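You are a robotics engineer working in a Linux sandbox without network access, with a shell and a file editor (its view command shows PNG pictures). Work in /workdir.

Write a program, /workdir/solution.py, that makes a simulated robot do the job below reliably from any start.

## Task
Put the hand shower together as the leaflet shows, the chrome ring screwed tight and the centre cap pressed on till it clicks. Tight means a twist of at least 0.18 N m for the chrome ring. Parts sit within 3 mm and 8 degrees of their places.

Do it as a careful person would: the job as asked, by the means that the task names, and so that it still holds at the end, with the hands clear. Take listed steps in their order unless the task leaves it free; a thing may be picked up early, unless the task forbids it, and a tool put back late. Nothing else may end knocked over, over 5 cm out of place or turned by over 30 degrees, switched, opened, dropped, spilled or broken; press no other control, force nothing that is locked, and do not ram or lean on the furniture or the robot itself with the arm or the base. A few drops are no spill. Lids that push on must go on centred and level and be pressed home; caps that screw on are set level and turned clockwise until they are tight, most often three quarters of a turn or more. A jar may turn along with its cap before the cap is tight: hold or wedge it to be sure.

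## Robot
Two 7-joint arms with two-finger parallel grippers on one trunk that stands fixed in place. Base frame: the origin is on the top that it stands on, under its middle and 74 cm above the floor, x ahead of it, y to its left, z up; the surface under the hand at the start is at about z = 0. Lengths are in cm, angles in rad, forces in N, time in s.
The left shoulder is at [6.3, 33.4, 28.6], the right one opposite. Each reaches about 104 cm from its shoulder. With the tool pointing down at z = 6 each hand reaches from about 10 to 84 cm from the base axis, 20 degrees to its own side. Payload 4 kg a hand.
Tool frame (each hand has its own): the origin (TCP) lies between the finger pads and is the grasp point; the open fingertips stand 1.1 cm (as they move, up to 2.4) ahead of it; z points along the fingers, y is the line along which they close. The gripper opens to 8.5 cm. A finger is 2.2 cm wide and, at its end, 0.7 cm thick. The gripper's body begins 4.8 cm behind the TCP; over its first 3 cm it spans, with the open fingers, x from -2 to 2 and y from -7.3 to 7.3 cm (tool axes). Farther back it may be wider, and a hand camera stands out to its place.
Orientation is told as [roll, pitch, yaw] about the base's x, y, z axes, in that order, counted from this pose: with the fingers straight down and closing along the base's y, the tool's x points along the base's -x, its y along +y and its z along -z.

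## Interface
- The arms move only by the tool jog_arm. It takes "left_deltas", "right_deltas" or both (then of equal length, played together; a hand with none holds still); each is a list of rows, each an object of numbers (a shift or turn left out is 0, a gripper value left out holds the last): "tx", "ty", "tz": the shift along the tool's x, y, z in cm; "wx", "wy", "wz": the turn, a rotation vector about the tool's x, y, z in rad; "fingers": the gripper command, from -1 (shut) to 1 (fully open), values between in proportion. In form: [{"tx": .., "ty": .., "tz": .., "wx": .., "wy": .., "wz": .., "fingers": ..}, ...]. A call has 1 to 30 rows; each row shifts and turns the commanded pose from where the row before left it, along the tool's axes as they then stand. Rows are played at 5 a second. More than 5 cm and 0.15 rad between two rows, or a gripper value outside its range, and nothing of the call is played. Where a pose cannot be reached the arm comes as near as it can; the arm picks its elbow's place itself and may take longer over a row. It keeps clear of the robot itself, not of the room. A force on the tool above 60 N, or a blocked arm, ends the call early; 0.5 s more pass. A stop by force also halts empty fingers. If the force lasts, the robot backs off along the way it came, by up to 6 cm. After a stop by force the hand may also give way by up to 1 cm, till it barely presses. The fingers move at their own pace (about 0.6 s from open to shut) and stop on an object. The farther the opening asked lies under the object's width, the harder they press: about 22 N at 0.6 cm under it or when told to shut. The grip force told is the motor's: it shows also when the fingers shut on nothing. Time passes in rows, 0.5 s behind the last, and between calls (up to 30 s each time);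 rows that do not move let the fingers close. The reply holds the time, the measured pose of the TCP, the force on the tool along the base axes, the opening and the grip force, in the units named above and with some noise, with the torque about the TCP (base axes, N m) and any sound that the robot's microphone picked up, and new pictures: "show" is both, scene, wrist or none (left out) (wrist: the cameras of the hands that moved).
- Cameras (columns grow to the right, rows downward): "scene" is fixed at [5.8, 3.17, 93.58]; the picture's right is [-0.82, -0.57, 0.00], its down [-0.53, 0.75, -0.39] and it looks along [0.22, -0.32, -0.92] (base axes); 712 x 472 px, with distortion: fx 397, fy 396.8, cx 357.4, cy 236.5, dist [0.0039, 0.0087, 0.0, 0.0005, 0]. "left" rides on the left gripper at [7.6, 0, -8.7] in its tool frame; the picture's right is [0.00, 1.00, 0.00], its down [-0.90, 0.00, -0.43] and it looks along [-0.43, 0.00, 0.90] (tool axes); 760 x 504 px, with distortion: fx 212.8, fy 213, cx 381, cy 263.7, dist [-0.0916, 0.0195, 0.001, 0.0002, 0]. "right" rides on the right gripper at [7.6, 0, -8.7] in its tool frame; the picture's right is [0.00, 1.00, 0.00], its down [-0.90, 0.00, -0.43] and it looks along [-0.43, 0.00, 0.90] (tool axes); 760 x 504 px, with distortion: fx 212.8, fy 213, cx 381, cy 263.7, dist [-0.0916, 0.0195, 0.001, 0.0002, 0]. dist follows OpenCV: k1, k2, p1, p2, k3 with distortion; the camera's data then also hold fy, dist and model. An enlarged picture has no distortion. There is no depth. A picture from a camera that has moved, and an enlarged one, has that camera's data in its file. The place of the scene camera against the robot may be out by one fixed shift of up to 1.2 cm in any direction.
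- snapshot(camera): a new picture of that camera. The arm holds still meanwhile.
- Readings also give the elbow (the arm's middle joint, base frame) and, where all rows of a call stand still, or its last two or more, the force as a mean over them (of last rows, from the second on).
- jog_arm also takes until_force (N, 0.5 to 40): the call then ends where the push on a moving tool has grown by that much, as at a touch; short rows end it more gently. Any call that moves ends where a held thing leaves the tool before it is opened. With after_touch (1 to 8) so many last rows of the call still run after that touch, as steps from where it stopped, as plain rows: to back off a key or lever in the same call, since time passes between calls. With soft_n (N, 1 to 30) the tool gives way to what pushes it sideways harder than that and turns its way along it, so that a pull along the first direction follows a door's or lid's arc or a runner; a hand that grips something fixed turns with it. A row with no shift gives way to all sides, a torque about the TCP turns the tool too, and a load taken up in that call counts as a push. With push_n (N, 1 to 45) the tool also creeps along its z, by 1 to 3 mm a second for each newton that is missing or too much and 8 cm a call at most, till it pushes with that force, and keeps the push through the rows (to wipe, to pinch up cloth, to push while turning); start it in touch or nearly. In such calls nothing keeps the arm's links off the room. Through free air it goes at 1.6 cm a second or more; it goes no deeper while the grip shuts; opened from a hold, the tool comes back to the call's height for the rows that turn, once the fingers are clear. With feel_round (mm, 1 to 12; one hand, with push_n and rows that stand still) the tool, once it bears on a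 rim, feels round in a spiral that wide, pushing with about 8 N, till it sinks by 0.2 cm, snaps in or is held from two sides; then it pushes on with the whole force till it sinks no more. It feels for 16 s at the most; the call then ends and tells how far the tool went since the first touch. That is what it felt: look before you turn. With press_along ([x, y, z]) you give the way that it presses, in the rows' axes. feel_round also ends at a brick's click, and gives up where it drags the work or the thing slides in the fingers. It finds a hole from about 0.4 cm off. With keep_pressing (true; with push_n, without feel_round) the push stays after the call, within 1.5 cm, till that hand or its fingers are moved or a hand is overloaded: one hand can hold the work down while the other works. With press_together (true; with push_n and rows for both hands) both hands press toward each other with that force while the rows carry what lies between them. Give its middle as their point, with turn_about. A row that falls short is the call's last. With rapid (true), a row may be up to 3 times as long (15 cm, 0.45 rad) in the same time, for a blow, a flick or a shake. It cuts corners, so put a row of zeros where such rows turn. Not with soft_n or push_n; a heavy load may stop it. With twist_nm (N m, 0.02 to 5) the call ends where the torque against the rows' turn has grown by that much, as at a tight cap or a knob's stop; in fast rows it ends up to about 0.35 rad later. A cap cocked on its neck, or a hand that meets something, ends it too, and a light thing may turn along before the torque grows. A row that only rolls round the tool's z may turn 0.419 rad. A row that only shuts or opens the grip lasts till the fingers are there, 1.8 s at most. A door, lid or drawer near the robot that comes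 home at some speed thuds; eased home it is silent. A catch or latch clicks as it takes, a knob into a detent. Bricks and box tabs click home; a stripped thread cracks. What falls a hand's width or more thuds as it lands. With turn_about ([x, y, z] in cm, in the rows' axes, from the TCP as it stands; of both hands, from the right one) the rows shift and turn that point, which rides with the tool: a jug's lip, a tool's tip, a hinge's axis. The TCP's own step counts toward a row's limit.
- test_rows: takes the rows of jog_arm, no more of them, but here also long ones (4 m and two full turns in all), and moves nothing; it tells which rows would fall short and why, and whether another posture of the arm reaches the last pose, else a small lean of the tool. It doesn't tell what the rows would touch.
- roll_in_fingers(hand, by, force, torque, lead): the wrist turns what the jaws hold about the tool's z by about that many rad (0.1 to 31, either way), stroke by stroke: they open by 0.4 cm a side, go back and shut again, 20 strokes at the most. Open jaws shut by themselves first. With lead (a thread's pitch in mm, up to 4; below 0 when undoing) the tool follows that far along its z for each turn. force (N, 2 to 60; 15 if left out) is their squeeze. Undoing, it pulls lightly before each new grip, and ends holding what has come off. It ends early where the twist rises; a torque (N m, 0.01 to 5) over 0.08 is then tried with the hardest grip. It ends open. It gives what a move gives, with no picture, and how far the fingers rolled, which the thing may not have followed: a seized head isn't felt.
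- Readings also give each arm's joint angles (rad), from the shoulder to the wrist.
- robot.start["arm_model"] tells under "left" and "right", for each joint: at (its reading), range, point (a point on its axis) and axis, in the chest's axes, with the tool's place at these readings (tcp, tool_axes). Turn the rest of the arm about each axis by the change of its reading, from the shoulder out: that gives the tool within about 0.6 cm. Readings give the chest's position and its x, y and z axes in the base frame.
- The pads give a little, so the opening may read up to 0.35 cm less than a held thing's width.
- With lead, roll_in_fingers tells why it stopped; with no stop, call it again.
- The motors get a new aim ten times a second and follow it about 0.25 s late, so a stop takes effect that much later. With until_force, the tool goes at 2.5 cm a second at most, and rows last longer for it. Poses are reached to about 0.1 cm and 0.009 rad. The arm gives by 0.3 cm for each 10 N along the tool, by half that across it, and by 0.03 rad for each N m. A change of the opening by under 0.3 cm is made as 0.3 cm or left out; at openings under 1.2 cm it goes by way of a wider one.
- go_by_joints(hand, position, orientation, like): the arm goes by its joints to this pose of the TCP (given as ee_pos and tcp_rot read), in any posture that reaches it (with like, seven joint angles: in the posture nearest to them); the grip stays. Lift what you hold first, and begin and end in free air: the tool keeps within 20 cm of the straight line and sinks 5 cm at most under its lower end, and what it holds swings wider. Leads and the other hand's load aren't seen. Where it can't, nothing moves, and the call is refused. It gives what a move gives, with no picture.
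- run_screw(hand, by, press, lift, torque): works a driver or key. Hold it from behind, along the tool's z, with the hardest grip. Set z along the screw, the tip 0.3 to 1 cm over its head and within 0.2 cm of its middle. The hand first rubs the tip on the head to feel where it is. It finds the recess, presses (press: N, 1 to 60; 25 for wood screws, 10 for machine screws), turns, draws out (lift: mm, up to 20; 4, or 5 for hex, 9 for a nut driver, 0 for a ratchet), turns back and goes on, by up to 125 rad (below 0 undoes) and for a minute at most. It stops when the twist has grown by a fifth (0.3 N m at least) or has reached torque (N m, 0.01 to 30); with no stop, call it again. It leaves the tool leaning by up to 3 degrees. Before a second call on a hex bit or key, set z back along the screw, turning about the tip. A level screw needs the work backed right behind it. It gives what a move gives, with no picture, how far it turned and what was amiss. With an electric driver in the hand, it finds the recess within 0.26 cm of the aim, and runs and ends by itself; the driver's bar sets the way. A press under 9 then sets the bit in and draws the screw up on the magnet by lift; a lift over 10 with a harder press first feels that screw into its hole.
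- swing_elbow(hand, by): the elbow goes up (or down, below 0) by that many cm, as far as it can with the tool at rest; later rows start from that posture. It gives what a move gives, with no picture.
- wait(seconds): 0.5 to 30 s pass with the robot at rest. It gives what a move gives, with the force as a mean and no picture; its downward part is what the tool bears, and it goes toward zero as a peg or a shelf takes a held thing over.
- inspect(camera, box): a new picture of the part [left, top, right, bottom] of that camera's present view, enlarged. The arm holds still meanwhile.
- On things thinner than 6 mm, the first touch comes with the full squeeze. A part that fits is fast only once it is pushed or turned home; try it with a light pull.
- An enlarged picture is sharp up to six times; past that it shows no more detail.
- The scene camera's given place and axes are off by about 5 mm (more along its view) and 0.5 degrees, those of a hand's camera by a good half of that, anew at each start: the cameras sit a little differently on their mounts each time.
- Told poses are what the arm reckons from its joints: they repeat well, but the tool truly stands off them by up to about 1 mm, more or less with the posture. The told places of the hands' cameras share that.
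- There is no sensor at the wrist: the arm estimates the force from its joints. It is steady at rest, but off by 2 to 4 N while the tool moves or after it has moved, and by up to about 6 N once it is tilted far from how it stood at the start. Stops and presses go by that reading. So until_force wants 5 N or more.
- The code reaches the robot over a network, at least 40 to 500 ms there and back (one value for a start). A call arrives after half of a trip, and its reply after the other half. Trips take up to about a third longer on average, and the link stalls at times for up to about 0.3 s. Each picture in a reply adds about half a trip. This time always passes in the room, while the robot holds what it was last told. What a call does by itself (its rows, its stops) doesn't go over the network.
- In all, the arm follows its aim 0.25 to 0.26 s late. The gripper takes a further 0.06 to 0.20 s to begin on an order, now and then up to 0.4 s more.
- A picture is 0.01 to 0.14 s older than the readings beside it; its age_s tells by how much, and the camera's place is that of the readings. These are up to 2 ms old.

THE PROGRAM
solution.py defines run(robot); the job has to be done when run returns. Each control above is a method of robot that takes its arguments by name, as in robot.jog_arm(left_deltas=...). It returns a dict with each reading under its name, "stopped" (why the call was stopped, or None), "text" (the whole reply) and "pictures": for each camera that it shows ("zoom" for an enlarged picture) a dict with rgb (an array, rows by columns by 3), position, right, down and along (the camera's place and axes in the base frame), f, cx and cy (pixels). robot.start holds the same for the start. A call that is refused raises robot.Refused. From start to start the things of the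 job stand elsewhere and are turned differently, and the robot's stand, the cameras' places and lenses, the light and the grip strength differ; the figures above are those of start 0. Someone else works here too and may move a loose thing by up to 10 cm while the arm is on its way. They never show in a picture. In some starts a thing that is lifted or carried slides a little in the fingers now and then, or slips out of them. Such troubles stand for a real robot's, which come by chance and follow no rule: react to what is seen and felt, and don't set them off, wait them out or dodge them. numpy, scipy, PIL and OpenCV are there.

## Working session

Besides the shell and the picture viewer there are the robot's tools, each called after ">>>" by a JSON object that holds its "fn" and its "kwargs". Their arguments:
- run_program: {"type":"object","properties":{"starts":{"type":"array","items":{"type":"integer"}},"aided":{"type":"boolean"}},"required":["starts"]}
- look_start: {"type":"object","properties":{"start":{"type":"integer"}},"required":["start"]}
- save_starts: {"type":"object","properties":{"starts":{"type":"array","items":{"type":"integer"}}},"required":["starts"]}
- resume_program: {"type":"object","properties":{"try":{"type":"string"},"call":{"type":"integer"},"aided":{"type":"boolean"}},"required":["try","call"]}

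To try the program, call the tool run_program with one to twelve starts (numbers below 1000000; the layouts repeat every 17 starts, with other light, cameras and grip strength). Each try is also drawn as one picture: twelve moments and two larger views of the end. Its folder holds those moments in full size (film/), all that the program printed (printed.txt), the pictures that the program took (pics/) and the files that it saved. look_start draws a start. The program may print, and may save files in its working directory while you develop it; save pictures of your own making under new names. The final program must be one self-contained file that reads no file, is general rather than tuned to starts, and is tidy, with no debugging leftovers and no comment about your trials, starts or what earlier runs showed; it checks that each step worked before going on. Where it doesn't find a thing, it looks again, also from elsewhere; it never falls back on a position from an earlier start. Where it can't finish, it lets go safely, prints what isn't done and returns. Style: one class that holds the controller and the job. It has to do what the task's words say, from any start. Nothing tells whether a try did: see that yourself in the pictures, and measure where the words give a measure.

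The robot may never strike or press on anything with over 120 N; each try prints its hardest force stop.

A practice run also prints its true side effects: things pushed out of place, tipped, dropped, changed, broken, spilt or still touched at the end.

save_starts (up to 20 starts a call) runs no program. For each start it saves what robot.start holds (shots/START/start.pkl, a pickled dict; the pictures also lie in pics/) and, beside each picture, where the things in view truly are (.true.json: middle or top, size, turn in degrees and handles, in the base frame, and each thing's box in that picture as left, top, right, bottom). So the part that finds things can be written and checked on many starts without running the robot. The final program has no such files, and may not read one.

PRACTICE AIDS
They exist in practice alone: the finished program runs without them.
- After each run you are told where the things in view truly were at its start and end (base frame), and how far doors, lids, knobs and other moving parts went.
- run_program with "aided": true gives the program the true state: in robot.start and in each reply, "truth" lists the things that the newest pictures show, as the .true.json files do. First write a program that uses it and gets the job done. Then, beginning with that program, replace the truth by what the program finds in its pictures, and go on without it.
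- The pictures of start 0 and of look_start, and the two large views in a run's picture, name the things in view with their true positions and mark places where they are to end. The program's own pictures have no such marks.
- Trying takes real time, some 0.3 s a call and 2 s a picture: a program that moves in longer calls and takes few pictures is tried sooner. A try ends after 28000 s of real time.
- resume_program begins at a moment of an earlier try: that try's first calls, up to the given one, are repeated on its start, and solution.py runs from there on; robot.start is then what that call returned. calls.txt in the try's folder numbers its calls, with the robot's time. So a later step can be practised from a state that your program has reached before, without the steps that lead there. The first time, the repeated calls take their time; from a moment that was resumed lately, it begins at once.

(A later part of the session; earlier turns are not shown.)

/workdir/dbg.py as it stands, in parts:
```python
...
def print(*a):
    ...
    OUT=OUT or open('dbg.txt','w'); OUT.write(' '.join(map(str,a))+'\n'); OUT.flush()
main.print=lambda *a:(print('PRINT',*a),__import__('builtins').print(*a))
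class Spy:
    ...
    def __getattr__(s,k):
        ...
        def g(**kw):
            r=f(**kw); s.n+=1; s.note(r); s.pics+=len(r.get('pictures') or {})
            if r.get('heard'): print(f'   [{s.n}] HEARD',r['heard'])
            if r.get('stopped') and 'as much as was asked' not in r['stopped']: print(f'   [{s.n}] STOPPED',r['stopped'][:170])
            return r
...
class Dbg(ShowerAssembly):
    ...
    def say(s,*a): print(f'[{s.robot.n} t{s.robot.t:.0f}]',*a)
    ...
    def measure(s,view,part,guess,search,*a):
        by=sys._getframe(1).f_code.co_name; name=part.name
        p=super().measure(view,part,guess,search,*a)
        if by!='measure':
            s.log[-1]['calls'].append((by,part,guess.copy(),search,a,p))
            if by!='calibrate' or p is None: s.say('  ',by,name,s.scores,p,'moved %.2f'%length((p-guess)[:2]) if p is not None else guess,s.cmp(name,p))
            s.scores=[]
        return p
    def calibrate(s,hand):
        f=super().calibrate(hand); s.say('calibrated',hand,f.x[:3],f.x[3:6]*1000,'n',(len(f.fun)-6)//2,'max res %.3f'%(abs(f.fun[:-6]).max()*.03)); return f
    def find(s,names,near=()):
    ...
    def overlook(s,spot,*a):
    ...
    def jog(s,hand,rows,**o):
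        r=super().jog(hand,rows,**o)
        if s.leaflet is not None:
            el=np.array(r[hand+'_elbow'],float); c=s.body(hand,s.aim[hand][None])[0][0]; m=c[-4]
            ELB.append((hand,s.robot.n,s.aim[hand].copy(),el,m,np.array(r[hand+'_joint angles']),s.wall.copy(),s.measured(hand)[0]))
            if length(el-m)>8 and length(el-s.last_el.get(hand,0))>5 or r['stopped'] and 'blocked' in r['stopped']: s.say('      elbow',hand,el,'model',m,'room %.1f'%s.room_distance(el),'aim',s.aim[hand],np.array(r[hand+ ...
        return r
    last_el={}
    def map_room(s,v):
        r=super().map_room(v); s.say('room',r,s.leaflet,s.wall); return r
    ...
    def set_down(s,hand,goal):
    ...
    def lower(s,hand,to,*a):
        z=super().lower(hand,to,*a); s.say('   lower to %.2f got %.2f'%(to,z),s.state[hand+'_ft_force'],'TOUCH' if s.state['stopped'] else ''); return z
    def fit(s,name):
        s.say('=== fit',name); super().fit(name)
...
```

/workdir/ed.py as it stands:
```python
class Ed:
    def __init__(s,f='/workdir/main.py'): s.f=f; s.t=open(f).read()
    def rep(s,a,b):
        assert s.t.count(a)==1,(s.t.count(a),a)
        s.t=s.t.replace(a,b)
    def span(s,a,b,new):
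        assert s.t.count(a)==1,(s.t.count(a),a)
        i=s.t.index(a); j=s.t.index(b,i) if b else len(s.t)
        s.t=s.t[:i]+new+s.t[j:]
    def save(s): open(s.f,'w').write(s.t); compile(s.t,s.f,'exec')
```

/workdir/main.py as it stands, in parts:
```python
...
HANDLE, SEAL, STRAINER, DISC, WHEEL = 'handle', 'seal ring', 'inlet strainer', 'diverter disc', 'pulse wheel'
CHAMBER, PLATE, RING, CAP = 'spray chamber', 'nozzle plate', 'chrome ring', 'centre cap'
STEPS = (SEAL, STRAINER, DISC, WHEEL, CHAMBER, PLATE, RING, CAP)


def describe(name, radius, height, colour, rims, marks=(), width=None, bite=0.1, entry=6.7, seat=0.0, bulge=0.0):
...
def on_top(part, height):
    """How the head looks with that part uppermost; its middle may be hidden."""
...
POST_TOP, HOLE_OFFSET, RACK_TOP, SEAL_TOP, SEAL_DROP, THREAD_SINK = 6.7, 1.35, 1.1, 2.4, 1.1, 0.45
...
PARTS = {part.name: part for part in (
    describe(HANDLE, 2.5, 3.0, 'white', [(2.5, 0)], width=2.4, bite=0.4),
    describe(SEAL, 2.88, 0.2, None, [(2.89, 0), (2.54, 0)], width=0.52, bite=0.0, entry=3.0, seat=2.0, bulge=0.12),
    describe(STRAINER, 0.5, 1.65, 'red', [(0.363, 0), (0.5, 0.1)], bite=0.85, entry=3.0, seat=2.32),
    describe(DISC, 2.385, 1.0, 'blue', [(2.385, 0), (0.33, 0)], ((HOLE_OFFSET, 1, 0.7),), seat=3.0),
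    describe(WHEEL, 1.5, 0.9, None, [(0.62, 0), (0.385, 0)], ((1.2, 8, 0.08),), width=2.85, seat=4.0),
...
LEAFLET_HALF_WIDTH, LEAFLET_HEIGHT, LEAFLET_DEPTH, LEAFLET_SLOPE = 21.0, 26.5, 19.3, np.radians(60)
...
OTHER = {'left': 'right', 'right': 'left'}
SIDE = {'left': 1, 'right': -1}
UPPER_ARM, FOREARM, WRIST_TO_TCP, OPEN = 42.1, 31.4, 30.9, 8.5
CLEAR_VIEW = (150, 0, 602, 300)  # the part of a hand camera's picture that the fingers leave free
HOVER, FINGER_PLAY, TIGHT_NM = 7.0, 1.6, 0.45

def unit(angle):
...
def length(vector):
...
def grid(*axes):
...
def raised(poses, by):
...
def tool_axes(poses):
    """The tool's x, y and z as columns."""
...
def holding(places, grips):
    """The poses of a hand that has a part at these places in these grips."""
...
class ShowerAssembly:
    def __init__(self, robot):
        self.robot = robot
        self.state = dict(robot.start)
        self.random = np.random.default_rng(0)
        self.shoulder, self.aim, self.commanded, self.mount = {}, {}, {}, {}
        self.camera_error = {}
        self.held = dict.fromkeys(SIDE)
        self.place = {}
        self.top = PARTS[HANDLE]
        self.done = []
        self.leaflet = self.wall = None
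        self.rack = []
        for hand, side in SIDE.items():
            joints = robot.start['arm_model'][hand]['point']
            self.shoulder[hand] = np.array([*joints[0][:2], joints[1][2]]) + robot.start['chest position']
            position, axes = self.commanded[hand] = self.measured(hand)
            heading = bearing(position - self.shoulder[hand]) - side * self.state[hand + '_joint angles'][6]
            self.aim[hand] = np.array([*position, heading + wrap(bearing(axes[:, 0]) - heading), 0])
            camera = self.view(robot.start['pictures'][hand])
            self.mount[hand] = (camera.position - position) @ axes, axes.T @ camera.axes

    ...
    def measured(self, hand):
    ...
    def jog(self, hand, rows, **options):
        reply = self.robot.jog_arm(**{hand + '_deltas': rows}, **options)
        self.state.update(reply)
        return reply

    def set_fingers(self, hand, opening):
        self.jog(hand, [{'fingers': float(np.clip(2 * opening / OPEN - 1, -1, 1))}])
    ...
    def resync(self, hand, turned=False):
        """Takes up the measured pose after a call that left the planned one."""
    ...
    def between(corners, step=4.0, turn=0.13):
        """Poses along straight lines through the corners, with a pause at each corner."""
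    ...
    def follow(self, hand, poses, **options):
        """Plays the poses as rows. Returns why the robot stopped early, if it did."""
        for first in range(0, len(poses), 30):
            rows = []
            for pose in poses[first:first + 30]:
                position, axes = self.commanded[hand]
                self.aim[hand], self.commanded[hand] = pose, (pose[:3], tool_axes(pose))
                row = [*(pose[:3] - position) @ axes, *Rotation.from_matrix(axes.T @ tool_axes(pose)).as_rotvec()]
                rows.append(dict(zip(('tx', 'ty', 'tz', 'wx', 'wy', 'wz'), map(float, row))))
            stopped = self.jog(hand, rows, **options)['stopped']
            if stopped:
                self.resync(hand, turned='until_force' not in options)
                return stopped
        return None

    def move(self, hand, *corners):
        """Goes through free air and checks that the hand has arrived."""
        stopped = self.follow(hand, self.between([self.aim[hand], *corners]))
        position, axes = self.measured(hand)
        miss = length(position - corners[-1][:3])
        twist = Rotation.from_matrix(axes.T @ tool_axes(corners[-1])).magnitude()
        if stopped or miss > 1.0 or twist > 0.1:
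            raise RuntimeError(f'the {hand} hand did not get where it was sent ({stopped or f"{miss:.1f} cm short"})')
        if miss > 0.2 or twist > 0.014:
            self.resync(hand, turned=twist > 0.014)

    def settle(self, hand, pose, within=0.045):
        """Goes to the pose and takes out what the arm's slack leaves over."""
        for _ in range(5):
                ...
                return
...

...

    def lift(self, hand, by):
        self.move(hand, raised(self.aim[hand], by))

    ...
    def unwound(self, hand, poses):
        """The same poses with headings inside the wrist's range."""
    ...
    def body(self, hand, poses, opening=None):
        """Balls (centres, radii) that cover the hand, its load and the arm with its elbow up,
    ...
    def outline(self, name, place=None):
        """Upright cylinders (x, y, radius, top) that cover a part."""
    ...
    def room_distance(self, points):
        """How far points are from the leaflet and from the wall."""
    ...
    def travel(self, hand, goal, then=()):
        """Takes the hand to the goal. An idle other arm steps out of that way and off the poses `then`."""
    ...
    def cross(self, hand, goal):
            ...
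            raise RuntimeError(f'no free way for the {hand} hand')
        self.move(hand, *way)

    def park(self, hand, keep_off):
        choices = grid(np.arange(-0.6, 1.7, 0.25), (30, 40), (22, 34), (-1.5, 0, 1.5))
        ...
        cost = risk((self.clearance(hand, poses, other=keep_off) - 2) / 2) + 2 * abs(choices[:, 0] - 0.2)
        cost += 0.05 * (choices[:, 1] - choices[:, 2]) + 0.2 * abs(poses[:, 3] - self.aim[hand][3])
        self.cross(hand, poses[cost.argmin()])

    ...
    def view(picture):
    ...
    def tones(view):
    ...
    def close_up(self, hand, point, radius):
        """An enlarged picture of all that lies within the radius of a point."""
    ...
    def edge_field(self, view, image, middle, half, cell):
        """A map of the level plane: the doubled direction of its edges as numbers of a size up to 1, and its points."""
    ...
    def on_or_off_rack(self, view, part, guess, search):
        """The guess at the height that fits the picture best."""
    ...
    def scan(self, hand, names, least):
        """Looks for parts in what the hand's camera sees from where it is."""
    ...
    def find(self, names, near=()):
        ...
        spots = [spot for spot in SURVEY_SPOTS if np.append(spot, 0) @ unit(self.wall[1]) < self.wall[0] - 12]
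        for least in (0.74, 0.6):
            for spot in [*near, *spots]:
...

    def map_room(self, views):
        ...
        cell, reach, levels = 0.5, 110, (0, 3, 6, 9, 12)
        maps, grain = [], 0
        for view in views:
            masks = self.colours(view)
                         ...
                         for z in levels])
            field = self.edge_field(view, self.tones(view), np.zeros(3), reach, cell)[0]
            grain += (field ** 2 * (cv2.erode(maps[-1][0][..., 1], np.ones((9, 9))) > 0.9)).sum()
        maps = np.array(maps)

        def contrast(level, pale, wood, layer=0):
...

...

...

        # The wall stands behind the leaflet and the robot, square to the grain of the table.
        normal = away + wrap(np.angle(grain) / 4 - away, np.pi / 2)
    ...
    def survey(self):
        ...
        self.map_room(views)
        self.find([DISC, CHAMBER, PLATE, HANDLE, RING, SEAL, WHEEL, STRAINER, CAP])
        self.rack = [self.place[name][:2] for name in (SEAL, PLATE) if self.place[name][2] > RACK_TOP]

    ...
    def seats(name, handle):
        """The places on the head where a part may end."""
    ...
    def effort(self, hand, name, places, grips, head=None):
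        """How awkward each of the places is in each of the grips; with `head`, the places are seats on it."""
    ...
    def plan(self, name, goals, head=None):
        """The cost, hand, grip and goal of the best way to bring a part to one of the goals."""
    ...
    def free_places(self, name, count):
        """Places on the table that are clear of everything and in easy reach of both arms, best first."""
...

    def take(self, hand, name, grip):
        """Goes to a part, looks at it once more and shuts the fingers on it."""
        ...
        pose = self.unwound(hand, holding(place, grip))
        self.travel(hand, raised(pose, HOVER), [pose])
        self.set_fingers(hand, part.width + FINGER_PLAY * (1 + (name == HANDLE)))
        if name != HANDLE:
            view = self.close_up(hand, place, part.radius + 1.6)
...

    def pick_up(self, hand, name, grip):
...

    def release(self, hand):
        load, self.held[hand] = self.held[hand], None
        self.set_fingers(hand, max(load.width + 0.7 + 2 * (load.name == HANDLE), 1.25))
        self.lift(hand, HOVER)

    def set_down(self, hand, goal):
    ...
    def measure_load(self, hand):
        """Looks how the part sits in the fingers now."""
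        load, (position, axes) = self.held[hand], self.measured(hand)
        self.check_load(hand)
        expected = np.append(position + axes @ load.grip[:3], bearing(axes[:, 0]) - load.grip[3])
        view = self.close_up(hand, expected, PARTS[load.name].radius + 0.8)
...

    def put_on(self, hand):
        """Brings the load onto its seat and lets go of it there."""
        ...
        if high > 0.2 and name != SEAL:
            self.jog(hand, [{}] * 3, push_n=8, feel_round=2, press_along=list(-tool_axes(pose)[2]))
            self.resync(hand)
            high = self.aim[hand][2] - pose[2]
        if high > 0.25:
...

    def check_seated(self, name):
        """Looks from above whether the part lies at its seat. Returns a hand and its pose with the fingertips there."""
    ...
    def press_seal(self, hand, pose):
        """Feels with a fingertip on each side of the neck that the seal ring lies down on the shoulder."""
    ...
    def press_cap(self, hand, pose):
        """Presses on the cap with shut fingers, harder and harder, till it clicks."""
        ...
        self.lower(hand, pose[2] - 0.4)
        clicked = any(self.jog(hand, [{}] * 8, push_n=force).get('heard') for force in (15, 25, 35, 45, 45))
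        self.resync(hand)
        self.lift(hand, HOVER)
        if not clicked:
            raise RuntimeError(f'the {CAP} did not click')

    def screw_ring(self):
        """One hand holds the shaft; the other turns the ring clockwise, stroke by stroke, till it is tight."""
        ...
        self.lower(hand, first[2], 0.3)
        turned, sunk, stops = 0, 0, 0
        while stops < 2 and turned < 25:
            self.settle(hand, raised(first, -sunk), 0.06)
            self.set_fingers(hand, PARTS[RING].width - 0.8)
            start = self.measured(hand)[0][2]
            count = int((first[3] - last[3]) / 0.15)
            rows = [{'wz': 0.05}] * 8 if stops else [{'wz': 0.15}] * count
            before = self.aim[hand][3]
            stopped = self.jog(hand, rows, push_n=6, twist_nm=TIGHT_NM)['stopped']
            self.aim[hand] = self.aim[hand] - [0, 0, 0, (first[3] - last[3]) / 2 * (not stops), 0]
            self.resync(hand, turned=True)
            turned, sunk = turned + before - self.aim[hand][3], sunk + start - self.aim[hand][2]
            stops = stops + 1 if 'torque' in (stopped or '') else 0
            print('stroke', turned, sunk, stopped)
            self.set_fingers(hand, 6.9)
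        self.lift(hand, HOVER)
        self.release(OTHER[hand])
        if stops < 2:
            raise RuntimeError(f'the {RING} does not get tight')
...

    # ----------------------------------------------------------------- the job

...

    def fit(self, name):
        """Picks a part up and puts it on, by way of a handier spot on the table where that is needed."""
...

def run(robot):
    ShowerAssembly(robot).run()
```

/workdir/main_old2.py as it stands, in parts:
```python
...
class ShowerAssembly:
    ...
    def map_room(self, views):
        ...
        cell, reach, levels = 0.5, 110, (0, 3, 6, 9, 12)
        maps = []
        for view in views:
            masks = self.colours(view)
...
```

```bash
cd /workdir && cat > e1.py <<'EOF'
from ed import Ed
e=Ed()
e.rep("        maps, grain = [], 0\n","        maps = []\n")
e.span("            field = self.edge_field(view, self.tones(view), np.zeros(3)","        maps = np.array(maps)","")
e.span("        # The wall stands behind the leaflet","    def calibrate(",'''        walls = grid(np.arange(30, 110, 0.5), away + np.arange(-0.2, 0.21, 0.01))
        back, side = unit(walls[:, 1:]), unit(walls[:, 1:] + np.pi / 2)
        behind = walls[:, 0] - back[:, 0] @ self.leaflet[0] - LEAFLET_HALF_WIDTH * abs(np.sin(walls[:, 1] - away))
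        room = walls[:, 0] - np.max([back[:, 0] @ shoulder for shoulder in self.shoulder.values()], 0)
        possible = (behind > LEAFLET_DEPTH - 1) & (behind < LEAFLET_DEPTH + 12) & (room > 10)
        line = walls[:, :1, None] * back + np.arange(-100, 101, 2.0)[:, None] * side
        edge = sum(contrast(0, line + gap * back, line - gap * back, 2) for gap in (0.5, 1.5, 4)) / 3
        self.wall = walls[(2 * possible + edge - 0.001 * behind - 0.002 * np.minimum(room, 20)).argmax()]
        return score.max()

    def survey(self):
        """Finds the leaflet, the wall and all parts."""
        views = [self.view(picture) for picture in self.robot.start['pictures'].values()]
        self.map_room(views)
        for hand in SIDE:
            self.cross(hand, raised(self.aim[hand], max(35 - self.aim[hand][2], 0.1)))
            views.append(self.view(self.robot.snapshot(camera=hand)['pictures'][hand]))
        self.map_room(views)
        self.find([DISC, CHAMBER, PLATE, HANDLE, RING, SEAL, WHEEL, STRAINER, CAP])
        self.rack = [self.place[name][:2] for name in (SEAL, PLATE) if self.place[name][2] > RACK_TOP]

''')
e.span("    def move(self","    def settle(",'''    def glide(self, hand, poses):
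        """Goes through free air and checks that the hand has arrived."""
        stopped = self.follow(hand, poses)
        position, axes = self.measured(hand)
        miss = length(position - poses[-1, :3])
        twist = Rotation.from_matrix(axes.T @ tool_axes(poses[-1])).magnitude()
        if not stopped and (miss > 0.2 or twist > 0.014):
            self.resync(hand, turned=twist > 0.014)
        if stopped or miss > 1.0 or twist > 0.1:
            raise RuntimeError(f'the {hand} hand did not get where it was sent ({stopped or "it fell short"})')

    def move(self, hand, *corners):
        self.glide(hand, self.between([self.aim[hand], *corners]))

''')
e.rep('''    def lift(self, hand, by):
''','''    def press(self, hand, rows, **options):
        """Plays rows that push on something, then takes the push off."""
        reply = self.jog(hand, rows, **options)
        self.resync(hand, turned=any('wz' in row for row in rows))
        return reply

    def back_off(self, hand):
        """Rises from a push, whatever the arm has given under it."""
        self.follow(hand, self.between([self.aim[hand], raised(self.aim[hand], 3)]))
        self.resync(hand)
        self.lift(hand, HOVER - 3)

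    def lift(self, hand, by):
''')
e.rep("        self.move(hand, *way)\n\n    def park",'''        poses = self.between([self.aim[hand], *way])
        while len(poses):
            count = self.mind_elbow(hand, poses)
            self.glide(hand, poses[:count])
            poses = poses[count:]

    def mind_elbow(self, hand, poses):
        """The elbow drifts aside as the hand turns. Raises it again if it has drifted toward the wall,
        and returns how many of the poses can be played before it needs another look."""
        planned = self.room_distance(self.body(hand, np.vstack([self.aim[hand], poses]))[0][:, ELBOW])
        drift = planned[0] - self.room_distance(np.array(self.state[hand + '_elbow'], float))
        if drift > 1 and planned[:6].min() - drift < 18:
            self.state.update(self.robot.swing_elbow(hand=hand, by=30))
            drift = planned[0] - self.room_distance(np.array(self.state[hand + '_elbow'], float))
        safe = planned[1:] - drift - 1.0 * np.arange(len(poses)) > 11
        return max(np.append(safe, False).argmin(), 2)

    def park''')
e.rep("UPPER_ARM, FOREARM, WRIST_TO_TCP, OPEN = 42.1, 31.4, 30.9, 8.5","UPPER_ARM, FOREARM, WRIST_TO_TCP, OPEN = 42.1, 31.4, 30.9, 8.5\nELBOW = -4  # its index among the balls that cover an arm")
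e.rep("        cost += 0.05 * (choices[:, 1] - choices[:, 2]) + 0.2 * abs(poses[:, 3] - self.aim[hand][3])","        cost += 0.05 * (choices[:, 1] - choices[:, 2]) + 0.2 * abs(poses[:, 3] - self.aim[hand][3])")
# handling
e.rep('''        self.set_fingers(hand, max(load.width + 0.7 + 2 * (load.name == HANDLE), 1.25))
        self.lift(hand, HOVER)
''','''        self.set_fingers(hand, max(load.width + 0.7 + 2 * (load.name == HANDLE), 1.25))
        self.back_off(hand)
''')
e.rep('''            self.jog(hand, [{}] * 3, push_n=8, feel_round=2, press_along=list(-tool_axes(pose)[2]))
            self.resync(hand)
''','''            self.press(hand, [{}] * 3, push_n=8, feel_round=2, press_along=list(-tool_axes(pose)[2]))
''')
e.rep('''        clicked = any(self.jog(hand, [{}] * 8, push_n=force).get('heard') for force in (15, 25, 35, 45, 45))
        self.resync(hand)
        self.lift(hand, HOVER)
''','''        clicked = any(self.press(hand, [{}] * 8, push_n=force).get('heard') for force in (15, 25, 35, 45, 45))
        self.back_off(hand)
''')
e.span("        turned, sunk, stops = 0, 0, 0","    # ----------------------------------------------------------------- the job",'''        turned, sunk, stops = 0, 0, 0
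        while stops < 2 and turned < 25:
            self.settle(hand, raised(first, -sunk), 0.06)
            self.set_fingers(hand, PARTS[RING].width - 0.8)
            start = self.measured(hand)[0][2]
            rows = [{'wz': 0.05}] * 8 if stops else [{'wz': 0.15}] * int((first[3] - last[3]) / 0.15)
            self.aim[hand] = (first + last) / 2
            stopped = self.press(hand, rows, push_n=6, twist_nm=TIGHT_NM)['stopped']
            turned, sunk = turned + first[3] - self.aim[hand][3], sunk + start - self.aim[hand][2]
            stops = stops + 1 if 'torque' in (stopped or '') else 0
            self.set_fingers(hand, 6.9)
        self.back_off(hand)
        self.release(OTHER[hand])
        if stops < 2:
            raise RuntimeError(f'the {RING} does not get tight')
        self.top.height -= THREAD_SINK

''')
e.span("    def fit(self, name):","def run(robot)",'''    def bring(self, name):
        """Picks a part up and puts it on, by way of a handier spot on the table where that is needed."""
        cost, hand, grip, _ = self.plan(name, self.seats(name, self.place[HANDLE]), self.place[HANDLE])
        if cost > 12:
            detour, helper, first_grip, spot = self.plan(name, self.free_places(name, 5))
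            if detour + 6 < cost:
                self.pick_up(helper, name, first_grip)
                self.set_down(helper, spot)
                cost, hand, grip, _ = self.plan(name, self.seats(name, self.place[HANDLE]), self.place[HANDLE])
        if cost > 100:
            raise RuntimeError(f'there is no room to take the {name}')
        self.pick_up(hand, name, grip)
        self.put_on(hand)

    def fit(self, name):
        """One step of the leaflet."""
        if name not in self.done:
            self.bring(name)
            self.done.append(name)
            if name in (DISC, CHAMBER, PLATE, RING):
                self.top = on_top(PARTS[name], PARTS[name].seat + PARTS[name].height)
        hand, pose = self.check_seated(name)
        if name == SEAL:
            self.press_seal(hand, pose)
        if name == CAP:
            self.press_cap(hand, pose)
        if name == RING:
            self.screw_ring()

    def free_hands(self):
        """Gets both hands empty and off the work. A part that is carried is laid on the table."""
        for hand in SIDE:
            load, width = self.held[hand], self.state[hand + '_width']
            if load and (load.name in self.place or width < load.width - 0.3):
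                self.held[hand] = None
            if not self.held[hand]:
                self.set_fingers(hand, max(width + 1, 1.25))
            if self.aim[hand][2] < 12:
                self.back_off(hand)
        for hand, load in self.held.items():
            if load:
                goals = self.free_places(load.name, 10)
                self.set_down(hand, goals[self.effort(hand, load.name, goals, load.grip[None]).argmin()])

    def insist(self, step, *arguments):
        """Does a step. After a mishap it frees the hands, seeks what is lost and begins the step again."""
        for attempt in range(ATTEMPTS):
            try:
                if attempt:
                    self.free_hands()
                lost = [name for name in SEARCH_ORDER if name not in self.place and name not in self.done]
                if lost and self.leaflet:
                    self.find(lost, [self.aim[hand] for hand in SIDE if self.aim[hand][2] < 20])
                return step(*arguments)
            except (RuntimeError, self.robot.Refused) as mishap:
                print(f'Mishap: {mishap}.')
        raise RuntimeError('too many mishaps in one step')

    def run(self):
        finished = 0
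        try:
            self.insist(self.survey)
            for hand in SIDE:
                self.insist(self.calibrate, hand)
            self.insist(self.arrange_handle)
            for name in STEPS:
                self.insist(self.fit, name)
                finished += 1
        except RuntimeError as reason:
            print(f'Giving up: {reason}. Not done: {", ".join(STEPS[finished:])}.')
        self.free_hands()


''')
e.rep("STEPS = (SEAL, STRAINER, DISC, WHEEL, CHAMBER, PLATE, RING, CAP)\n","STEPS = (SEAL, STRAINER, DISC, WHEEL, CHAMBER, PLATE, RING, CAP)\nSEARCH_ORDER = (DISC, CHAMBER, PLATE, HANDLE, RING, SEAL, WHEEL, STRAINER, CAP)\n")
e.rep("self.find([DISC, CHAMBER, PLATE, HANDLE, RING, SEAL, WHEEL, STRAINER, CAP])","self.find(SEARCH_ORDER)")
e.rep("HOVER, FINGER_PLAY, TIGHT_NM = 7.0, 1.6, 0.45","HOVER, FINGER_PLAY, TIGHT_NM, ATTEMPTS = 7.0, 1.6, 0.45, 4")
e.save()
e=Ed('/workdir/dbg.py')
e.rep("if length(el-m)>8 and length(el-s.last_el.get(hand,0))>5 or","if s.room_distance(el)<12 and length(el-s.last_el.get(hand,0))>1 or")
e.rep("            if r.get('heard')","            if k=='swing_elbow': print(f'   [{s.n}] swing',kw,r[kw['hand']+'_elbow'],r[kw['hand']+'_ee_pos'])\n            if r.get('heard')")
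e.rep("main.print=lambda *a:(print('PRINT',*a),__import__('builtins').print(*a))","""def mp(*a):
    e=sys.exc_info()[1]
    print('PRINT',*a,'' if e is None else ' < '.join(f'{f.name}:{f.lineno}' for f in traceback.extract_tb(e.__traceback__)[::-1] if 'main' in f.filename))
    __import__('builtins').print(*[str(x)[:110] for x in a])
main.print=mp""")
e.rep("    def fit(s,name):","""    def press(s,hand,rows,**o):
        r=super().press(hand,rows,**o); s.say('   press',o.get('push_n'),s.aim[hand],s.state[hand+'_ft_force'],s.state[hand+'_wrist_torque'],s.state[hand+'_width']); return r
    def free_hands(s):
        s.say('free_hands',{k:(t['centre'],t['tilt'],t['yaw']) for k,t in s.robot.T.items() if t['tilt']>3}); super().free_hands()
    def fit(s,name):""")
e.save()
EOF
python e1.py; python t_room.py | sed 's/err back.*wall//' | awk '{a[$1%17]=a[$1%17]" | "$3" "$4} END{for(i=0;i<17;i++) print i,a[i]}'
```

```text
0  | 72.5 0.0 | 73.0 -0.6
1  | 82.0 0.6 | 83.0 0.0
2  | 44.0 -90.5 | 44.0 -87.1
3  | 63.5 45.3 | 62.5 44.7
4  | 73.0 0.0 | 72.5 0.0
5  | 43.5 89.4 | 50.0 85.9
6  | 47.5 91.7 | 48.0 89.4
7  | 48.0 90.0 | 48.0 90.0
8  | 52.5 51.6 | 62.5 44.7
9  | 62.5 44.7 | 62.5 44.7
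10  | 62.5 44.7 | 61.5 43.5
11  | 72.5 0.0 | 72.5 0.0
12  | 48.0 -90.0 | 47.5 -90.0
13  | 51.5 -84.8 | 50.5 -84.8
14  | 62.5 44.7 | 61.5 45.8
15  | 50.5 88.2 | 49.0 89.4
16  | 68.0 0.0 | 68.0 0.0
```

>>> {"fn": "run_program", "kwargs": {"starts": [2,5,7,14], "aided": true}}

```text
start 2: the program ran to its end; ended at 581 s after 386 calls; force stops 0; side effects: none; picture: runs/029_start2/film.png
truly, at the start (base frame, cm): shower handle middle [56.1, 15.1, 3.4], turned 100.0 degrees; seal ring middle [76.0, -6.0, 1.3], turned 180.0 degrees; inlet strainer middle [76.1, -13.4, 0.8], turned -19.0 degrees; diverter disc middle [71.5, 15.2, 0.5], turned -107.0 degrees; pulse wheel middle [58.6, -8.4, 0.5], turned 63.0 degrees; spray chamber middle [39.3, 2.5, 0.7], turned 44.0 degrees; nozzle plate middle [68.0, -6.0, 1.4], turned 180.0 degrees; chrome ring middle [19.8, -1.1, 1.8], turned 28.0 degrees; centre cap middle [36.3, 13.5, 0.6], turned -78.0 degrees; leaflet middle [50.1, -27.0, 13.3], turned -170.0 degrees
truly, at the end (base frame, cm): shower handle middle [56.3, 15.4, 3.4], turned 99.0 degrees; seal ring middle [57.6, 7.4, 2.2], turned 173.0 degrees; diverter disc middle [57.6, 7.4, 3.5], turned 99.0 degrees; pulse wheel middle [57.6, 7.4, 4.5], turned 54.0 degrees; spray chamber middle [57.6, 7.4, 4.7], turned 99.0 degrees; nozzle plate middle [57.5, 7.4, 5.5], turned 99.0 degrees; chrome ring middle [57.5, 7.4, 4.2], turned 17.0 degrees; centre cap middle [57.5, 7.4, 6.5], turned -84.0 degrees; leaflet middle [50.1, -27.0, 13.3], turned -170.0 degrees
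Mishap: the left hand did not get where it was sent (stopped in row 3 (left hand): the held thing left the too

start 5: the program ran to its end; ended at 548 s after 393 calls; force stops 0; side effects: none; picture: runs/029_start5/film.png
truly, at the start (base frame, cm): shower handle middle [45.1, -11.6, 3.4], turned -6.0 degrees; seal ring middle [14.0, 6.0, 1.3], turned 0.0 degrees; inlet strainer middle [49.5, 10.1, 0.8], turned 117.0 degrees; diverter disc middle [28.4, -2.7, 0.5], turned 125.0 degrees; pulse wheel middle [40.5, 12.1, 0.5], turned 152.0 degrees; spray chamber middle [58.6, -1.7, 0.7], turned -94.0 degrees; nozzle plate middle [22.3, 6.6, 1.4], turned 2.0 degrees; chrome ring middle [60.8, 12.4, 1.8], turned -104.0 degrees; centre cap middle [61.8, -13.4, 0.6], turned 56.0 degrees; leaflet middle [45.9, 28.9, 13.3], turned 4.0 degrees
truly, at the end (base frame, cm): shower handle middle [45.4, -11.4, 3.4], turned -7.0 degrees; seal ring middle [37.4, -10.4, 2.2], turned -6.0 degrees; diverter disc middle [37.4, -10.4, 3.5], turned -12.0 degrees; pulse wheel middle [37.4, -10.4, 4.5], turned 109.0 degrees; spray chamber middle [37.5, -10.4, 4.7], turned 166.0 degrees; nozzle plate middle [37.4, -10.4, 5.5], turned -1.0 degrees; chrome ring middle [37.4, -10.4, 4.2], turned -123.0 degrees; centre cap middle [37.4, -10.4, 6.5], turned 65.0 degrees; leaflet middle [45.9, 28.9, 13.3], turned 4.0 degrees
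Mishap: the fingers missed the spray chamber.
Mishap: the spray chamber is no longer where it was seen.

start 7: the program ran to its end; ended at 593 s after 394 calls; force stops 0; side effects: none; picture: runs/029_start7/film.png
truly, at the start (base frame, cm): shower handle middle [67.2, 2.0, 3.4], turned 31.0 degrees; seal ring middle [29.5, 10.4, 1.3], turned 0.0 degrees; inlet strainer middle [18.8, 15.0, 0.8], turned 133.0 degrees; diverter disc middle [50.3, -4.6, 0.5], turned 96.0 degrees; pulse wheel middle [50.5, 5.2, 0.5], turned -111.0 degrees; spray chamber middle [89.3, 3.0, 0.7], turned -155.0 degrees; nozzle plate middle [37.0, 12.2, 1.4], turned 0.0 degrees; chrome ring middle [47.9, 14.7, 1.8], turned 18.0 degrees; centre cap middle [84.3, -13.7, 0.6], turned 126.0 degrees; leaflet middle [59.9, 30.5, 13.3], turned 1.0 degrees
truly, at the end (base frame, cm): shower handle middle [47.3, -16.6, 3.4], turned -32.0 degrees; seal ring middle [40.5, -12.3, 2.2], turned -4.0 degrees; inlet strainer middle [39.4, -11.6, 3.1], turned 25.0 degrees; diverter disc middle [40.5, -12.3, 3.5], turned -29.0 degrees; pulse wheel middle [40.5, -12.3, 4.5], turned -120.0 degrees; spray chamber middle [40.5, -12.3, 4.7], turned 150.0 degrees; nozzle plate middle [40.5, -12.3, 5.5], turned -30.0 degrees; chrome ring middle [40.5, -12.3, 4.2], turned 8.0 degrees; centre cap middle [40.5, -12.3, 6.5], turned -148.0 degrees; leaflet middle [59.9, 30.5, 13.3], turned 1.0 degrees
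Mishap: the fingers met something on the way down to the spray chamber.
Mishap: the spray chamber is no longer where it was seen.

start 14: the program ran to its end; ended at 502 s after 319 calls; force stops 0; side effects: none; picture: runs/029_start14/film.png
truly, at the start (base frame, cm): shower handle middle [36.7, -12.5, 3.4], turned -53.0 degrees; seal ring middle [21.1, 14.7, 1.3], turned -45.0 degrees; inlet strainer middle [33.3, -20.4, 0.8], turned -1.0 degrees; diverter disc middle [32.0, 6.3, 0.5], turned -85.0 degrees; pulse wheel middle [18.1, -18.6, 0.5], turned 174.0 degrees; spray chamber middle [52.9, -13.2, 0.7], turned -137.0 degrees; nozzle plate middle [26.9, 10.2, 1.4], turned -42.0 degrees; chrome ring middle [41.1, 2.0, 1.8], turned 20.0 degrees; centre cap middle [51.9, -27.2, 0.6], turned 164.0 degrees; leaflet middle [52.1, 17.0, 13.3], turned -51.0 degrees
truly, at the end (base frame, cm): shower handle middle [36.4, -12.7, 3.4], turned -55.0 degrees; seal ring middle [31.8, -6.2, 2.2], turned -55.0 degrees; inlet strainer middle [31.0, -5.1, 3.1], turned 69.0 degrees; diverter disc middle [31.8, -6.1, 3.5], turned -56.0 degrees; pulse wheel middle [31.8, -6.1, 4.5], turned 169.0 degrees; spray chamber middle [31.8, -6.2, 4.7], turned 124.0 degrees; nozzle plate middle [31.8, -6.2, 5.5], turned -56.0 degrees; chrome ring middle [31.8, -6.1, 4.2], turned 0.0 degrees; centre cap middle [31.8, -6.1, 6.5], turned 172.0 degrees; leaflet middle [52.1, 17.0, 13.3], turned -51.0 degrees
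```

```bash
cd /workdir; cp main.py main_v1.py; for k in 2 5 7; do echo "--- $k"; grep -B7 -A9 "PRINT" runs/029_start$k/dbg.txt | grep -v "scan\|lower to\|load change" | cut -c1-260; done; grep -h "swing\|elbow\|room" runs/029_start*/dbg.txt | cut -c1-150
```

```text
--- 2
[201 t282]    check_seated pulse wheel [0.79] [57.34  7.23  4.9   4.89] moved 0.08 err [ 0.04  0.13  0.   -1.  ] tilt 0
[201 t282] === fit spray chamber
[201 t282] take left spray chamber [0.   0.   0.96 4.71 0.  ]
[204 t286]    take spray chamber [0.99] [39.32  2.62  1.3   0.77] moved 0.07 err [ 0.02  0.12 -0.    0.  ] tilt 0
[209 t293]  took [-0.04  0.    0.99  4.71  0.  ] 4.64 [39.32  2.62  2.26 -0.8   0.  ] [0.5, 0.3, 1.2]
   [210] STOPPED stopped in row 3 (left hand): the held thing left the tool; the commanded pose is now the measured one
PRINT Mishap: the left hand did not get where it was sent (stopped in row 3 (left hand): the held thing left the tool; the commanded pose is now the measured one). glide:188 < move:191 < lift:221 < pick_up:840 < bring:1018 < fit:1024 < insist:1060
[210 t294] free_hands {}
[214 t299] find ['spray chamber']
[216 t302]  overlook [39.37  2.62 16.34 -0.8   0.  ] left [37.31  6.34 29.32 -1.05  0.  ]
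[218 t302]   found spray chamber [39.64  2.44  1.3   0.77] err [ 0.04 -0.06 -0.    0.  ] tilt 0
[218 t302] === fit spray chamber
[218 t302] take left spray chamber [0.   0.   0.96 4.45 0.  ]
[221 t306]    take spray chamber [0.99] [39.66  2.54  1.3   0.77] moved 0.10 err [ 0.06  0.04 -0.    0.  ] tilt 0
--- 5
[173 t226]    locate_head handle [1.0] [ 37.1  -10.72   4.     3.03] moved 0.10 err [-0.02  0.06  1.    1.65] tilt 0
[173 t226]    check_seated pulse wheel [0.85] [ 37.14 -10.69   4.9    3.02] moved 0.05 err [-0.06  0.11  0.    0.  ] tilt 0
[173 t226] === fit spray chamber
[173 t226] take left spray chamber [0.   0.   0.96 4.97 0.  ]
[176 t230]    take spray chamber [0.98] [58.62 -1.62  1.3   1.5 ] moved 0.35 err [ 0.02  0.08 -0.    0.  ] tilt 0
PRINT Mishap: the fingers missed the spray chamber. take:827 < pick_up:834 < bring:1018 < fit:1024 < insist:1060
[181 t237] free_hands {}
[185 t241] === fit spray chamber
[185 t241] take left spray chamber [0.   0.   0.96 5.24 0.  ]
[188 t244]    take spray chamber [0.05] None [58.62 -1.62  1.3   1.5 ] 
[188 t244] find ['spray chamber']
[190 t247]  overlook [58.62 -1.62  1.3   1.5 ] left [56.47 -5.23 29.33  1.05  0.  ]
[192 t247]   found spray chamber [50.73  4.48  1.3   1.52] err [-0.07  0.08 -0.    0.  ] tilt 0
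PRINT Mishap: the spray chamber is no longer where it was seen. take:818 < pick_up:834 < bring:1018 < fit:1024 < insist:1060
[192 t247] free_hands {}
[194 t250] === fit spray chamber
[194 t250] take left spray chamber [0.   0.   0.96 4.45 0.  ]
[197 t254]    take spray chamber [0.97] [50.76  4.47  1.3   1.52] moved 0.04 err [-0.04  0.07 -0.    0.  ] tilt 0
[202 t261]  took [-0.06  0.    0.97  4.45  0.  ] 4.81 [50.76  4.47  2.26 -0.31  0.  ] [-0.2, 1.2, 1.5]
[205 t266]    locate_head handle [0.99] [ 37.09 -10.74   4.     3.03] moved 0.02 err [-0.04  0.04  1.    1.65] tilt 0
[207 t268]    measure_load spray chamber [0.84] [ 36.89 -10.64   8.62  -6.41] moved 0.09 err [-0.01  0.06  0.02  0.  ] tilt 0
--- 7
[181 t257]    locate_head handle [0.99] [ 40.41 -11.9    4.     2.63] moved 0.14 err [0.01 0.05 1.   1.82] tilt 0
[181 t257]    check_seated pulse wheel [0.84] [ 40.36 -11.91   4.9    2.64] moved 0.05 err [-0.04 -0.01  0.    0.  ] tilt 0
[181 t257] === fit spray chamber
[181 t257] take left spray chamber [-0.14  0.    1.37  5.5   0.6 ]
   [182] swing {'hand': 'left', 'by': 30} [5.3, 35.5, 70.61] [35.79, 29.99, 33.9]
[186 t266]    take spray chamber [0.99] [89.33  2.99  1.3   0.44] moved 0.59 err [ 0.03 -0.01 -0.    0.  ] tilt 0
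PRINT Mishap: the fingers met something on the way down to the spray chamber. take:823 < pick_up:834 < bring:1013 < fit:1024 < insist:1060
[188 t270] free_hands {}
[194 t277] === fit spray chamber
[194 t277] take left spray chamber [-0.14  0.    1.37  5.5   0.6 ]
[197 t280]    take spray chamber [0.07] None [89.33  2.99  1.3   0.44] 
[197 t280] find ['spray chamber']
[199 t284]  overlook [89.33  2.99  1.3   0.44] left [71.98 12.97 21.85 -0.52  0.6 ]
[201 t284]   found spray chamber [90.2   9.15  1.3   0.44] err [ 0.   -0.05  0.    0.  ] tilt 0
PRINT Mishap: the spray chamber is no longer where it was seen. take:818 < pick_up:834 < bring:1013 < fit:1024 < insist:1060
[201 t284] free_hands {}
[203 t286] === fit spray chamber
[203 t286] take left spray chamber [-0.14  0.    1.37  5.5   0.6 ]
[206 t290]    take spray chamber [0.99] [90.24  9.13  1.3   0.44] moved 0.05 err [ 0.04 -0.07  0.    0.  ] tilt 0
[211 t297]  took [-0.1   0.    1.35  5.5   0.6 ] 4.8 [89.63  9.35  2.51 -0.35  0.6 ] [1.6, 0.7, -1.2]
[212 t299] set_down left [52.    0.    1.3   5.24]
[213 t304]       elbow left [39.99 36.98 53.12] model [35.5  23.99 57.23] room 11.0 aim [52.18  0.65  9.47 -1.83  0.6 ] [-0.1   0.96 -0.7   1.51 -0.07  0.76  1.54]
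[214 t305]       elbow left [41.88 36.79 50.21] model [37.81 23.28 54.39] room 11.2 aim [52.18  0.65  4.47 -1.83  0.6 ] [-0.09  1.04 -0.68  1.53 -0.04  0.66  1.57]
[0 t0] room 4.132348 (array([44.5, 10.3,  0. ]), np.float64(0.6800000000000024)) [62.5   0.78]
[4 t4] room 6.973983 (array([44.5, 10.3,  0. ]), np.float64(0.6800000000000024)) [62.5   0.78]
[0 t0] room 3.6719537 (array([ 48.5, -18. ,   0. ]), np.float64(-1.3799999999999994)) [44.   -1.58]
   [3] swing {'hand': 'right', 'by': 30} [20.3, -32.02, 68.11] [44.08, -13.07, 29.23]
[4 t4]       elbow right [ 19.11 -32.21  68.59] model [ 16.39 -27.55  69.01] room 12.0 aim [ 44.08 -13.07  35.     3.14   0.  ] [ 0.11  0.33 -0.53  1.
   [5] swing {'hand': 'right', 'by': 30} [19.18, -32.21, 68.51] [44.07, -13.11, 34.96]
[7 t6] room 6.5423775 (array([ 48.2, -18. ,   0. ]), np.float64(-1.3599999999999994)) [44.5  -1.47]
   [8] swing {'hand': 'right', 'by': 30} [19.18, -32.21, 68.51] [44.07, -13.11, 34.97]
   [27] swing {'hand': 'right', 'by': 30} [16.66, -25.31, 68.61] [35.16, -1.31, 29.47]
   [29] swing {'hand': 'right', 'by': 30} [12.09, -28.31, 70.01] [27.6, -2.74, 29.43]
   [62] swing {'hand': 'right', 'by': 30} [11.59, -27.79, 70.01] [24.58, -1.87, 27.03]
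   [78] swing {'hand': 'right', 'by': 30} [24.31, -21.5, 64.71] [39.86, 1.73, 19.26]
   [119] swing {'hand': 'right', 'by': 30} [42.8, -24.29, 46.99] [73.33, -10.11, 10.64]
   [131] swing {'hand': 'right', 'by': 30} [44.6, -26.5, 44.1] [75.98, -13.65, 10.47]
   [156] swing {'hand': 'right', 'by': 30} [35.68, -18.31, 54.49] [58.78, -0.45, 11.58]
   [158] swing {'hand': 'right', 'by': 30} [25.4, -27.21, 65.49] [50.38, -10.95, 23.91]
   [160] swing {'hand': 'right', 'by': 30} [20.59, -30.1, 67.98] [47.06, -15.22, 28.9]
[161 t207]       elbow right [ 15.09 -32.2   69.7 ] model [ 14.43 -29.91  69.71] room 10.9 aim [ 43.57 -19.27  34.     1.85   0.  ] [ 0.15  0.22 -0.24
   [162] swing {'hand': 'right', 'by': 30} [15.29, -32.1, 69.59] [43.68, -19.33, 33.84]
   [241] swing {'hand': 'right', 'by': 30} [15.19, -32.1, 69.59] [43.6, -19.27, 34.03]
[0 t0] room 4.045482 (array([46.9, 19.5,  0. ]), np.float64(1.6400000000000032)) [43.5   1.56]
   [1] swing {'hand': 'left', 'by': 30} [18.1, 32.6, 68.9] [43.62, 14.47, 35.13]
[2 t2]       elbow left [18.1 32.6 68.9] model [15.59 28.28 69.29] room 10.7 aim [43.61 14.47 35.23 -3.14  0.  ] [ 0.09  0.3  -0.51  1.4   0.14  1.48 
[5 t4] room 7.1547365 (array([46.8, 19.4,  0. ]), np.float64(1.6400000000000032)) [43.5   1.56]
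   [6] swing {'hand': 'left', 'by': 30} [18.1, 32.6, 68.9] [43.64, 14.48, 35.23]
   [22] swing {'hand': 'left', 'by': 30} [22.72, 19.41, 64.69] [39.48, -6.87, 29.38]
   [24] swing {'hand': 'left', 'by': 30} [14.1, 27.6, 69.51] [26.81, 0.26, 29.32]
   [29] swing {'hand': 'left', 'by': 30} [11.7, 29.5, 70.07] [23.66, 2.12, 29.33]
[0 t0] room 3.890411 (array([58.8, 20.6,  0. ]), np.float64(1.5800000000000032)) [48.    1.57]
   [1] swing {'hand': 'left', 'by': 30} [11.3, 33.9, 70.29] [39.97, 22.69, 32.69]
[5 t6] room 6.23508 (array([59.1, 20.6,  0. ]), np.float64(1.5600000000000032)) [48.    1.57]
   [18] swing {'hand': 'left', 'by': 30} [10.9, 33.89, 70.39] [39.95, 22.68, 35.0]
   [182] swing {'hand': 'left', 'by': 30} [5.3, 35.5, 70.61] [35.79, 29.99, 33.9]
[213 t304]       elbow left [39.99 36.98 53.12] model [35.5  23.99 57.23] room 11.0 aim [52.18  0.65  9.47 -1.83  0.6 ] [-0.1   0.96 -0.7   1.51 -0.07
[214 t305]       elbow left [41.88 36.79 50.21] model [37.81 23.28 54.39] room 11.2 aim [52.18  0.65  4.47 -1.83  0.6 ] [-0.09  1.04 -0.68  1.53 -0.04
[215 t309]       elbow left [42.8  36.61 48.69] model [38.84 22.97 52.93] room 11.4 aim [52.18  0.65  2.17 -1.83  0.6 ] [-0.08  1.08 -0.67  1.53 -0.03
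[217 t311]       elbow left [41.6  36.8  50.61] model [37.49 23.38 54.82] room 11.2 aim [52.18  0.65  5.17 -1.83  0.6 ] [-0.09  1.03 -0.69  1.53 -0.04
[218 t312]       elbow left [40.01 37.   53.1 ] model [35.56 23.97 57.16] room 11.0 aim [52.17  0.66  9.34 -1.83  0.6 ] [-0.1   0.96 -0.71  1.52 -0.05
   [219] swing {'hand': 'left', 'by': 30} [36.99, 28.59, 56.72] [52.19, 0.72, 9.35]
   [346] swing {'hand': 'left', 'by': 30} [6.29, 34.12, 70.7] [35.75, 26.37, 32.1]
```

```bash
cd /workdir && cat > e1.py <<'EOF'
from ed import Ed
e=Ed()
e.span("    def take(self","    def release(",'''    def sight(self, hand, name, place, search, least):
        """The place of a part that should lie right under the hand."""
        part = PARTS[name]
        view = self.close_up(hand, place, part.radius + search + 0.2)
        seen = self.measure(view, part, self.on_or_off_rack(view, part, place, search), search, least)
        if seen is None or abs(seen[3] - place[3]) > 0.25:
            raise RuntimeError(f'the {name} is no longer where it was seen')
        return seen

    def take(self, hand, name, grip):
        """Goes to a part, looks at it on the way down and shuts the fingers on it."""
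        part = PARTS[name]
        pose = self.unwound(hand, holding(self.place[name], grip))
        self.travel(hand, raised(pose, HOVER), [pose])
        self.set_fingers(hand, part.width + FINGER_PLAY * (1 + (name == HANDLE)))
        place = self.place.pop(name)
        if name != HANDLE:
            place = self.sight(hand, name, place, 1.4, 0.6)
            pose = self.unwound(hand, holding(place, grip))
        self.move(hand, raised(pose, HOVER), raised(pose, part.height - part.bite + 0.6))
        if name != HANDLE:
            self.sight(hand, name, place, 0.4, 0.45)
        if self.lower(hand, pose[2] + 0.1, 0.3) > pose[2] + 0.4:
            raise RuntimeError(f'the fingers met something on the way down to the {name}')
        self.settle(hand, pose, 0.06)
        width = self.set_fingers(hand, part.width - 0.6)
        if abs(width - part.width) > 0.3:
            raise RuntimeError(f'the fingers missed the {name}')
        position, axes = self.measured(hand)
        offset = (place[:3] - position) @ axes
        self.place[name] = place
        self.held[hand] = SimpleNamespace(name=name, width=width, balls=[],
                                          grip=np.array([offset[0], grip[1], offset[2], *grip[3:]]))

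    def pick_up(self, hand, name, grip):
        self.take(hand, name, grip)
        load, pose = self.held[hand], self.aim[hand]
        for x, y, radius, top in self.outline(name):
            middle = np.array([x, y, top - PARTS[name].height / 2])
            load.balls.append((*(middle - pose[:3]) @ tool_axes(pose), min(radius, 2.9)))
        del self.place[name]
        self.lift(hand, HOVER)
        self.check_load(hand)

    def check_load(self, hand):
        load = self.held[hand]
        if load and (self.state[hand + '_width'] < load.width - 0.3 or 'left the tool' in (self.state['stopped'] or '')):
            self.held[hand] = None
            raise RuntimeError(f'the {load.name} slipped out of the fingers')

''')
e.rep('''        self.lift(hand, HOVER)
        self.check_load(hand)

    def check_load''','''        self.lift(hand, HOVER)

    def check_load''')
e.rep('''            if stopped:
                self.resync(hand, turned='until_force' not in options)
                return stopped
''','''            if stopped:
                self.resync(hand, turned='until_force' not in options)
            self.check_load(hand)
            if stopped:
                return stopped
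''')
e.rep('''        self.resync(hand, turned=any('wz' in row for row in rows))
''','''        self.resync(hand, turned=any('wz' in row for row in rows))
        self.check_load(hand)
''')
e.rep('''        self.travel(hand, raised(pose, HOVER), [pose])
        self.check_load(hand)
''','''        self.travel(hand, raised(pose, HOVER), [pose])
''')
e.rep('''self.held[hand], self.measured(hand)
        self.check_load(hand)
''','''self.held[hand], self.measured(hand)
''')
e.rep('''        self.state.update(reply)
        return reply
''','''        self.state.update(reply)
        self.active = hand
        return reply
''')
e.rep("        self.held = dict.fromkeys(SIDE)\n","        self.held = dict.fromkeys(SIDE)\n        self.active = 'left'\n")
e.span("        for attempt in range(ATTEMPTS):","    def run(self):",'''        for attempt in range(ATTEMPTS):
            try:
                if attempt:
                    spot = self.aim[self.active]
                    self.free_hands()
                    self.find([name for name in SEARCH_ORDER if name not in self.place and name not in self.done], [spot])
                return step(*arguments)
            except (RuntimeError, self.robot.Refused) as mishap:
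                print(f'Mishap: {mishap}.')
        raise RuntimeError('too many mishaps in one step')

''')
e.span("        for least in (0.74, 0.6):","    def map_room",'''        for least, spot in [(least, spot) for least in (0.74, 0.6) for spot in (*near, *spots)]:
            missing = [name for name in names if name not in self.place]
            if missing:
                self.scan(self.overlook(spot), missing, least)
        if not all(name in self.place for name in names):
            raise RuntimeError('not found: ' + ', '.join(name for name in names if name not in self.place))

''')
e.save()
e=Ed('/workdir/dbg.py')
e.rep("            if by!='calibrate' or p is None: s.say(","            if by!='calibrate' and not (by=='scan' and p is None and max(s.scores)<.5) or p is None and by!='scan': s.say(")
e.rep("            if k=='swing_elbow': print(f'   [{s.n}] swing',kw,r[kw['hand']+'_elbow'],r[kw['hand']+'_ee_pos'])\n","")
e.rep("s.room_distance(el)<12","s.room_distance(el)<10")
e.save()
EOF
python e1.py; cat > rep.py <<'EOF'
import sys,glob,re
for d in sorted(glob.glob(f'/workdir/runs/{sys.argv[1]}_*'),key=lambda d:int(d.split('start')[1])):
    L=open(d+'/dbg.txt').read().split('\n'); print('---',d.split('/')[-1],L[-2])
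    for i,l in enumerate(L):
        show='PRINT' in l or 'elbow' in l or ('free_hands' in l and '{}' not in l)
        m=re.search(r'load change \[(.*)\]',l)
        if m and max(abs(float(x)) for x in m.group(1).split())>.2: show=True; l=L[i-1]+' | '+l
        m=re.search(r'measure_load.*tilt (\d+)',l)
        if m and int(m.group(1))>2: show=True
        if show: print(re.sub(r'\s+',' ',l)[:230])
EOF
```

```text
(no output)
```

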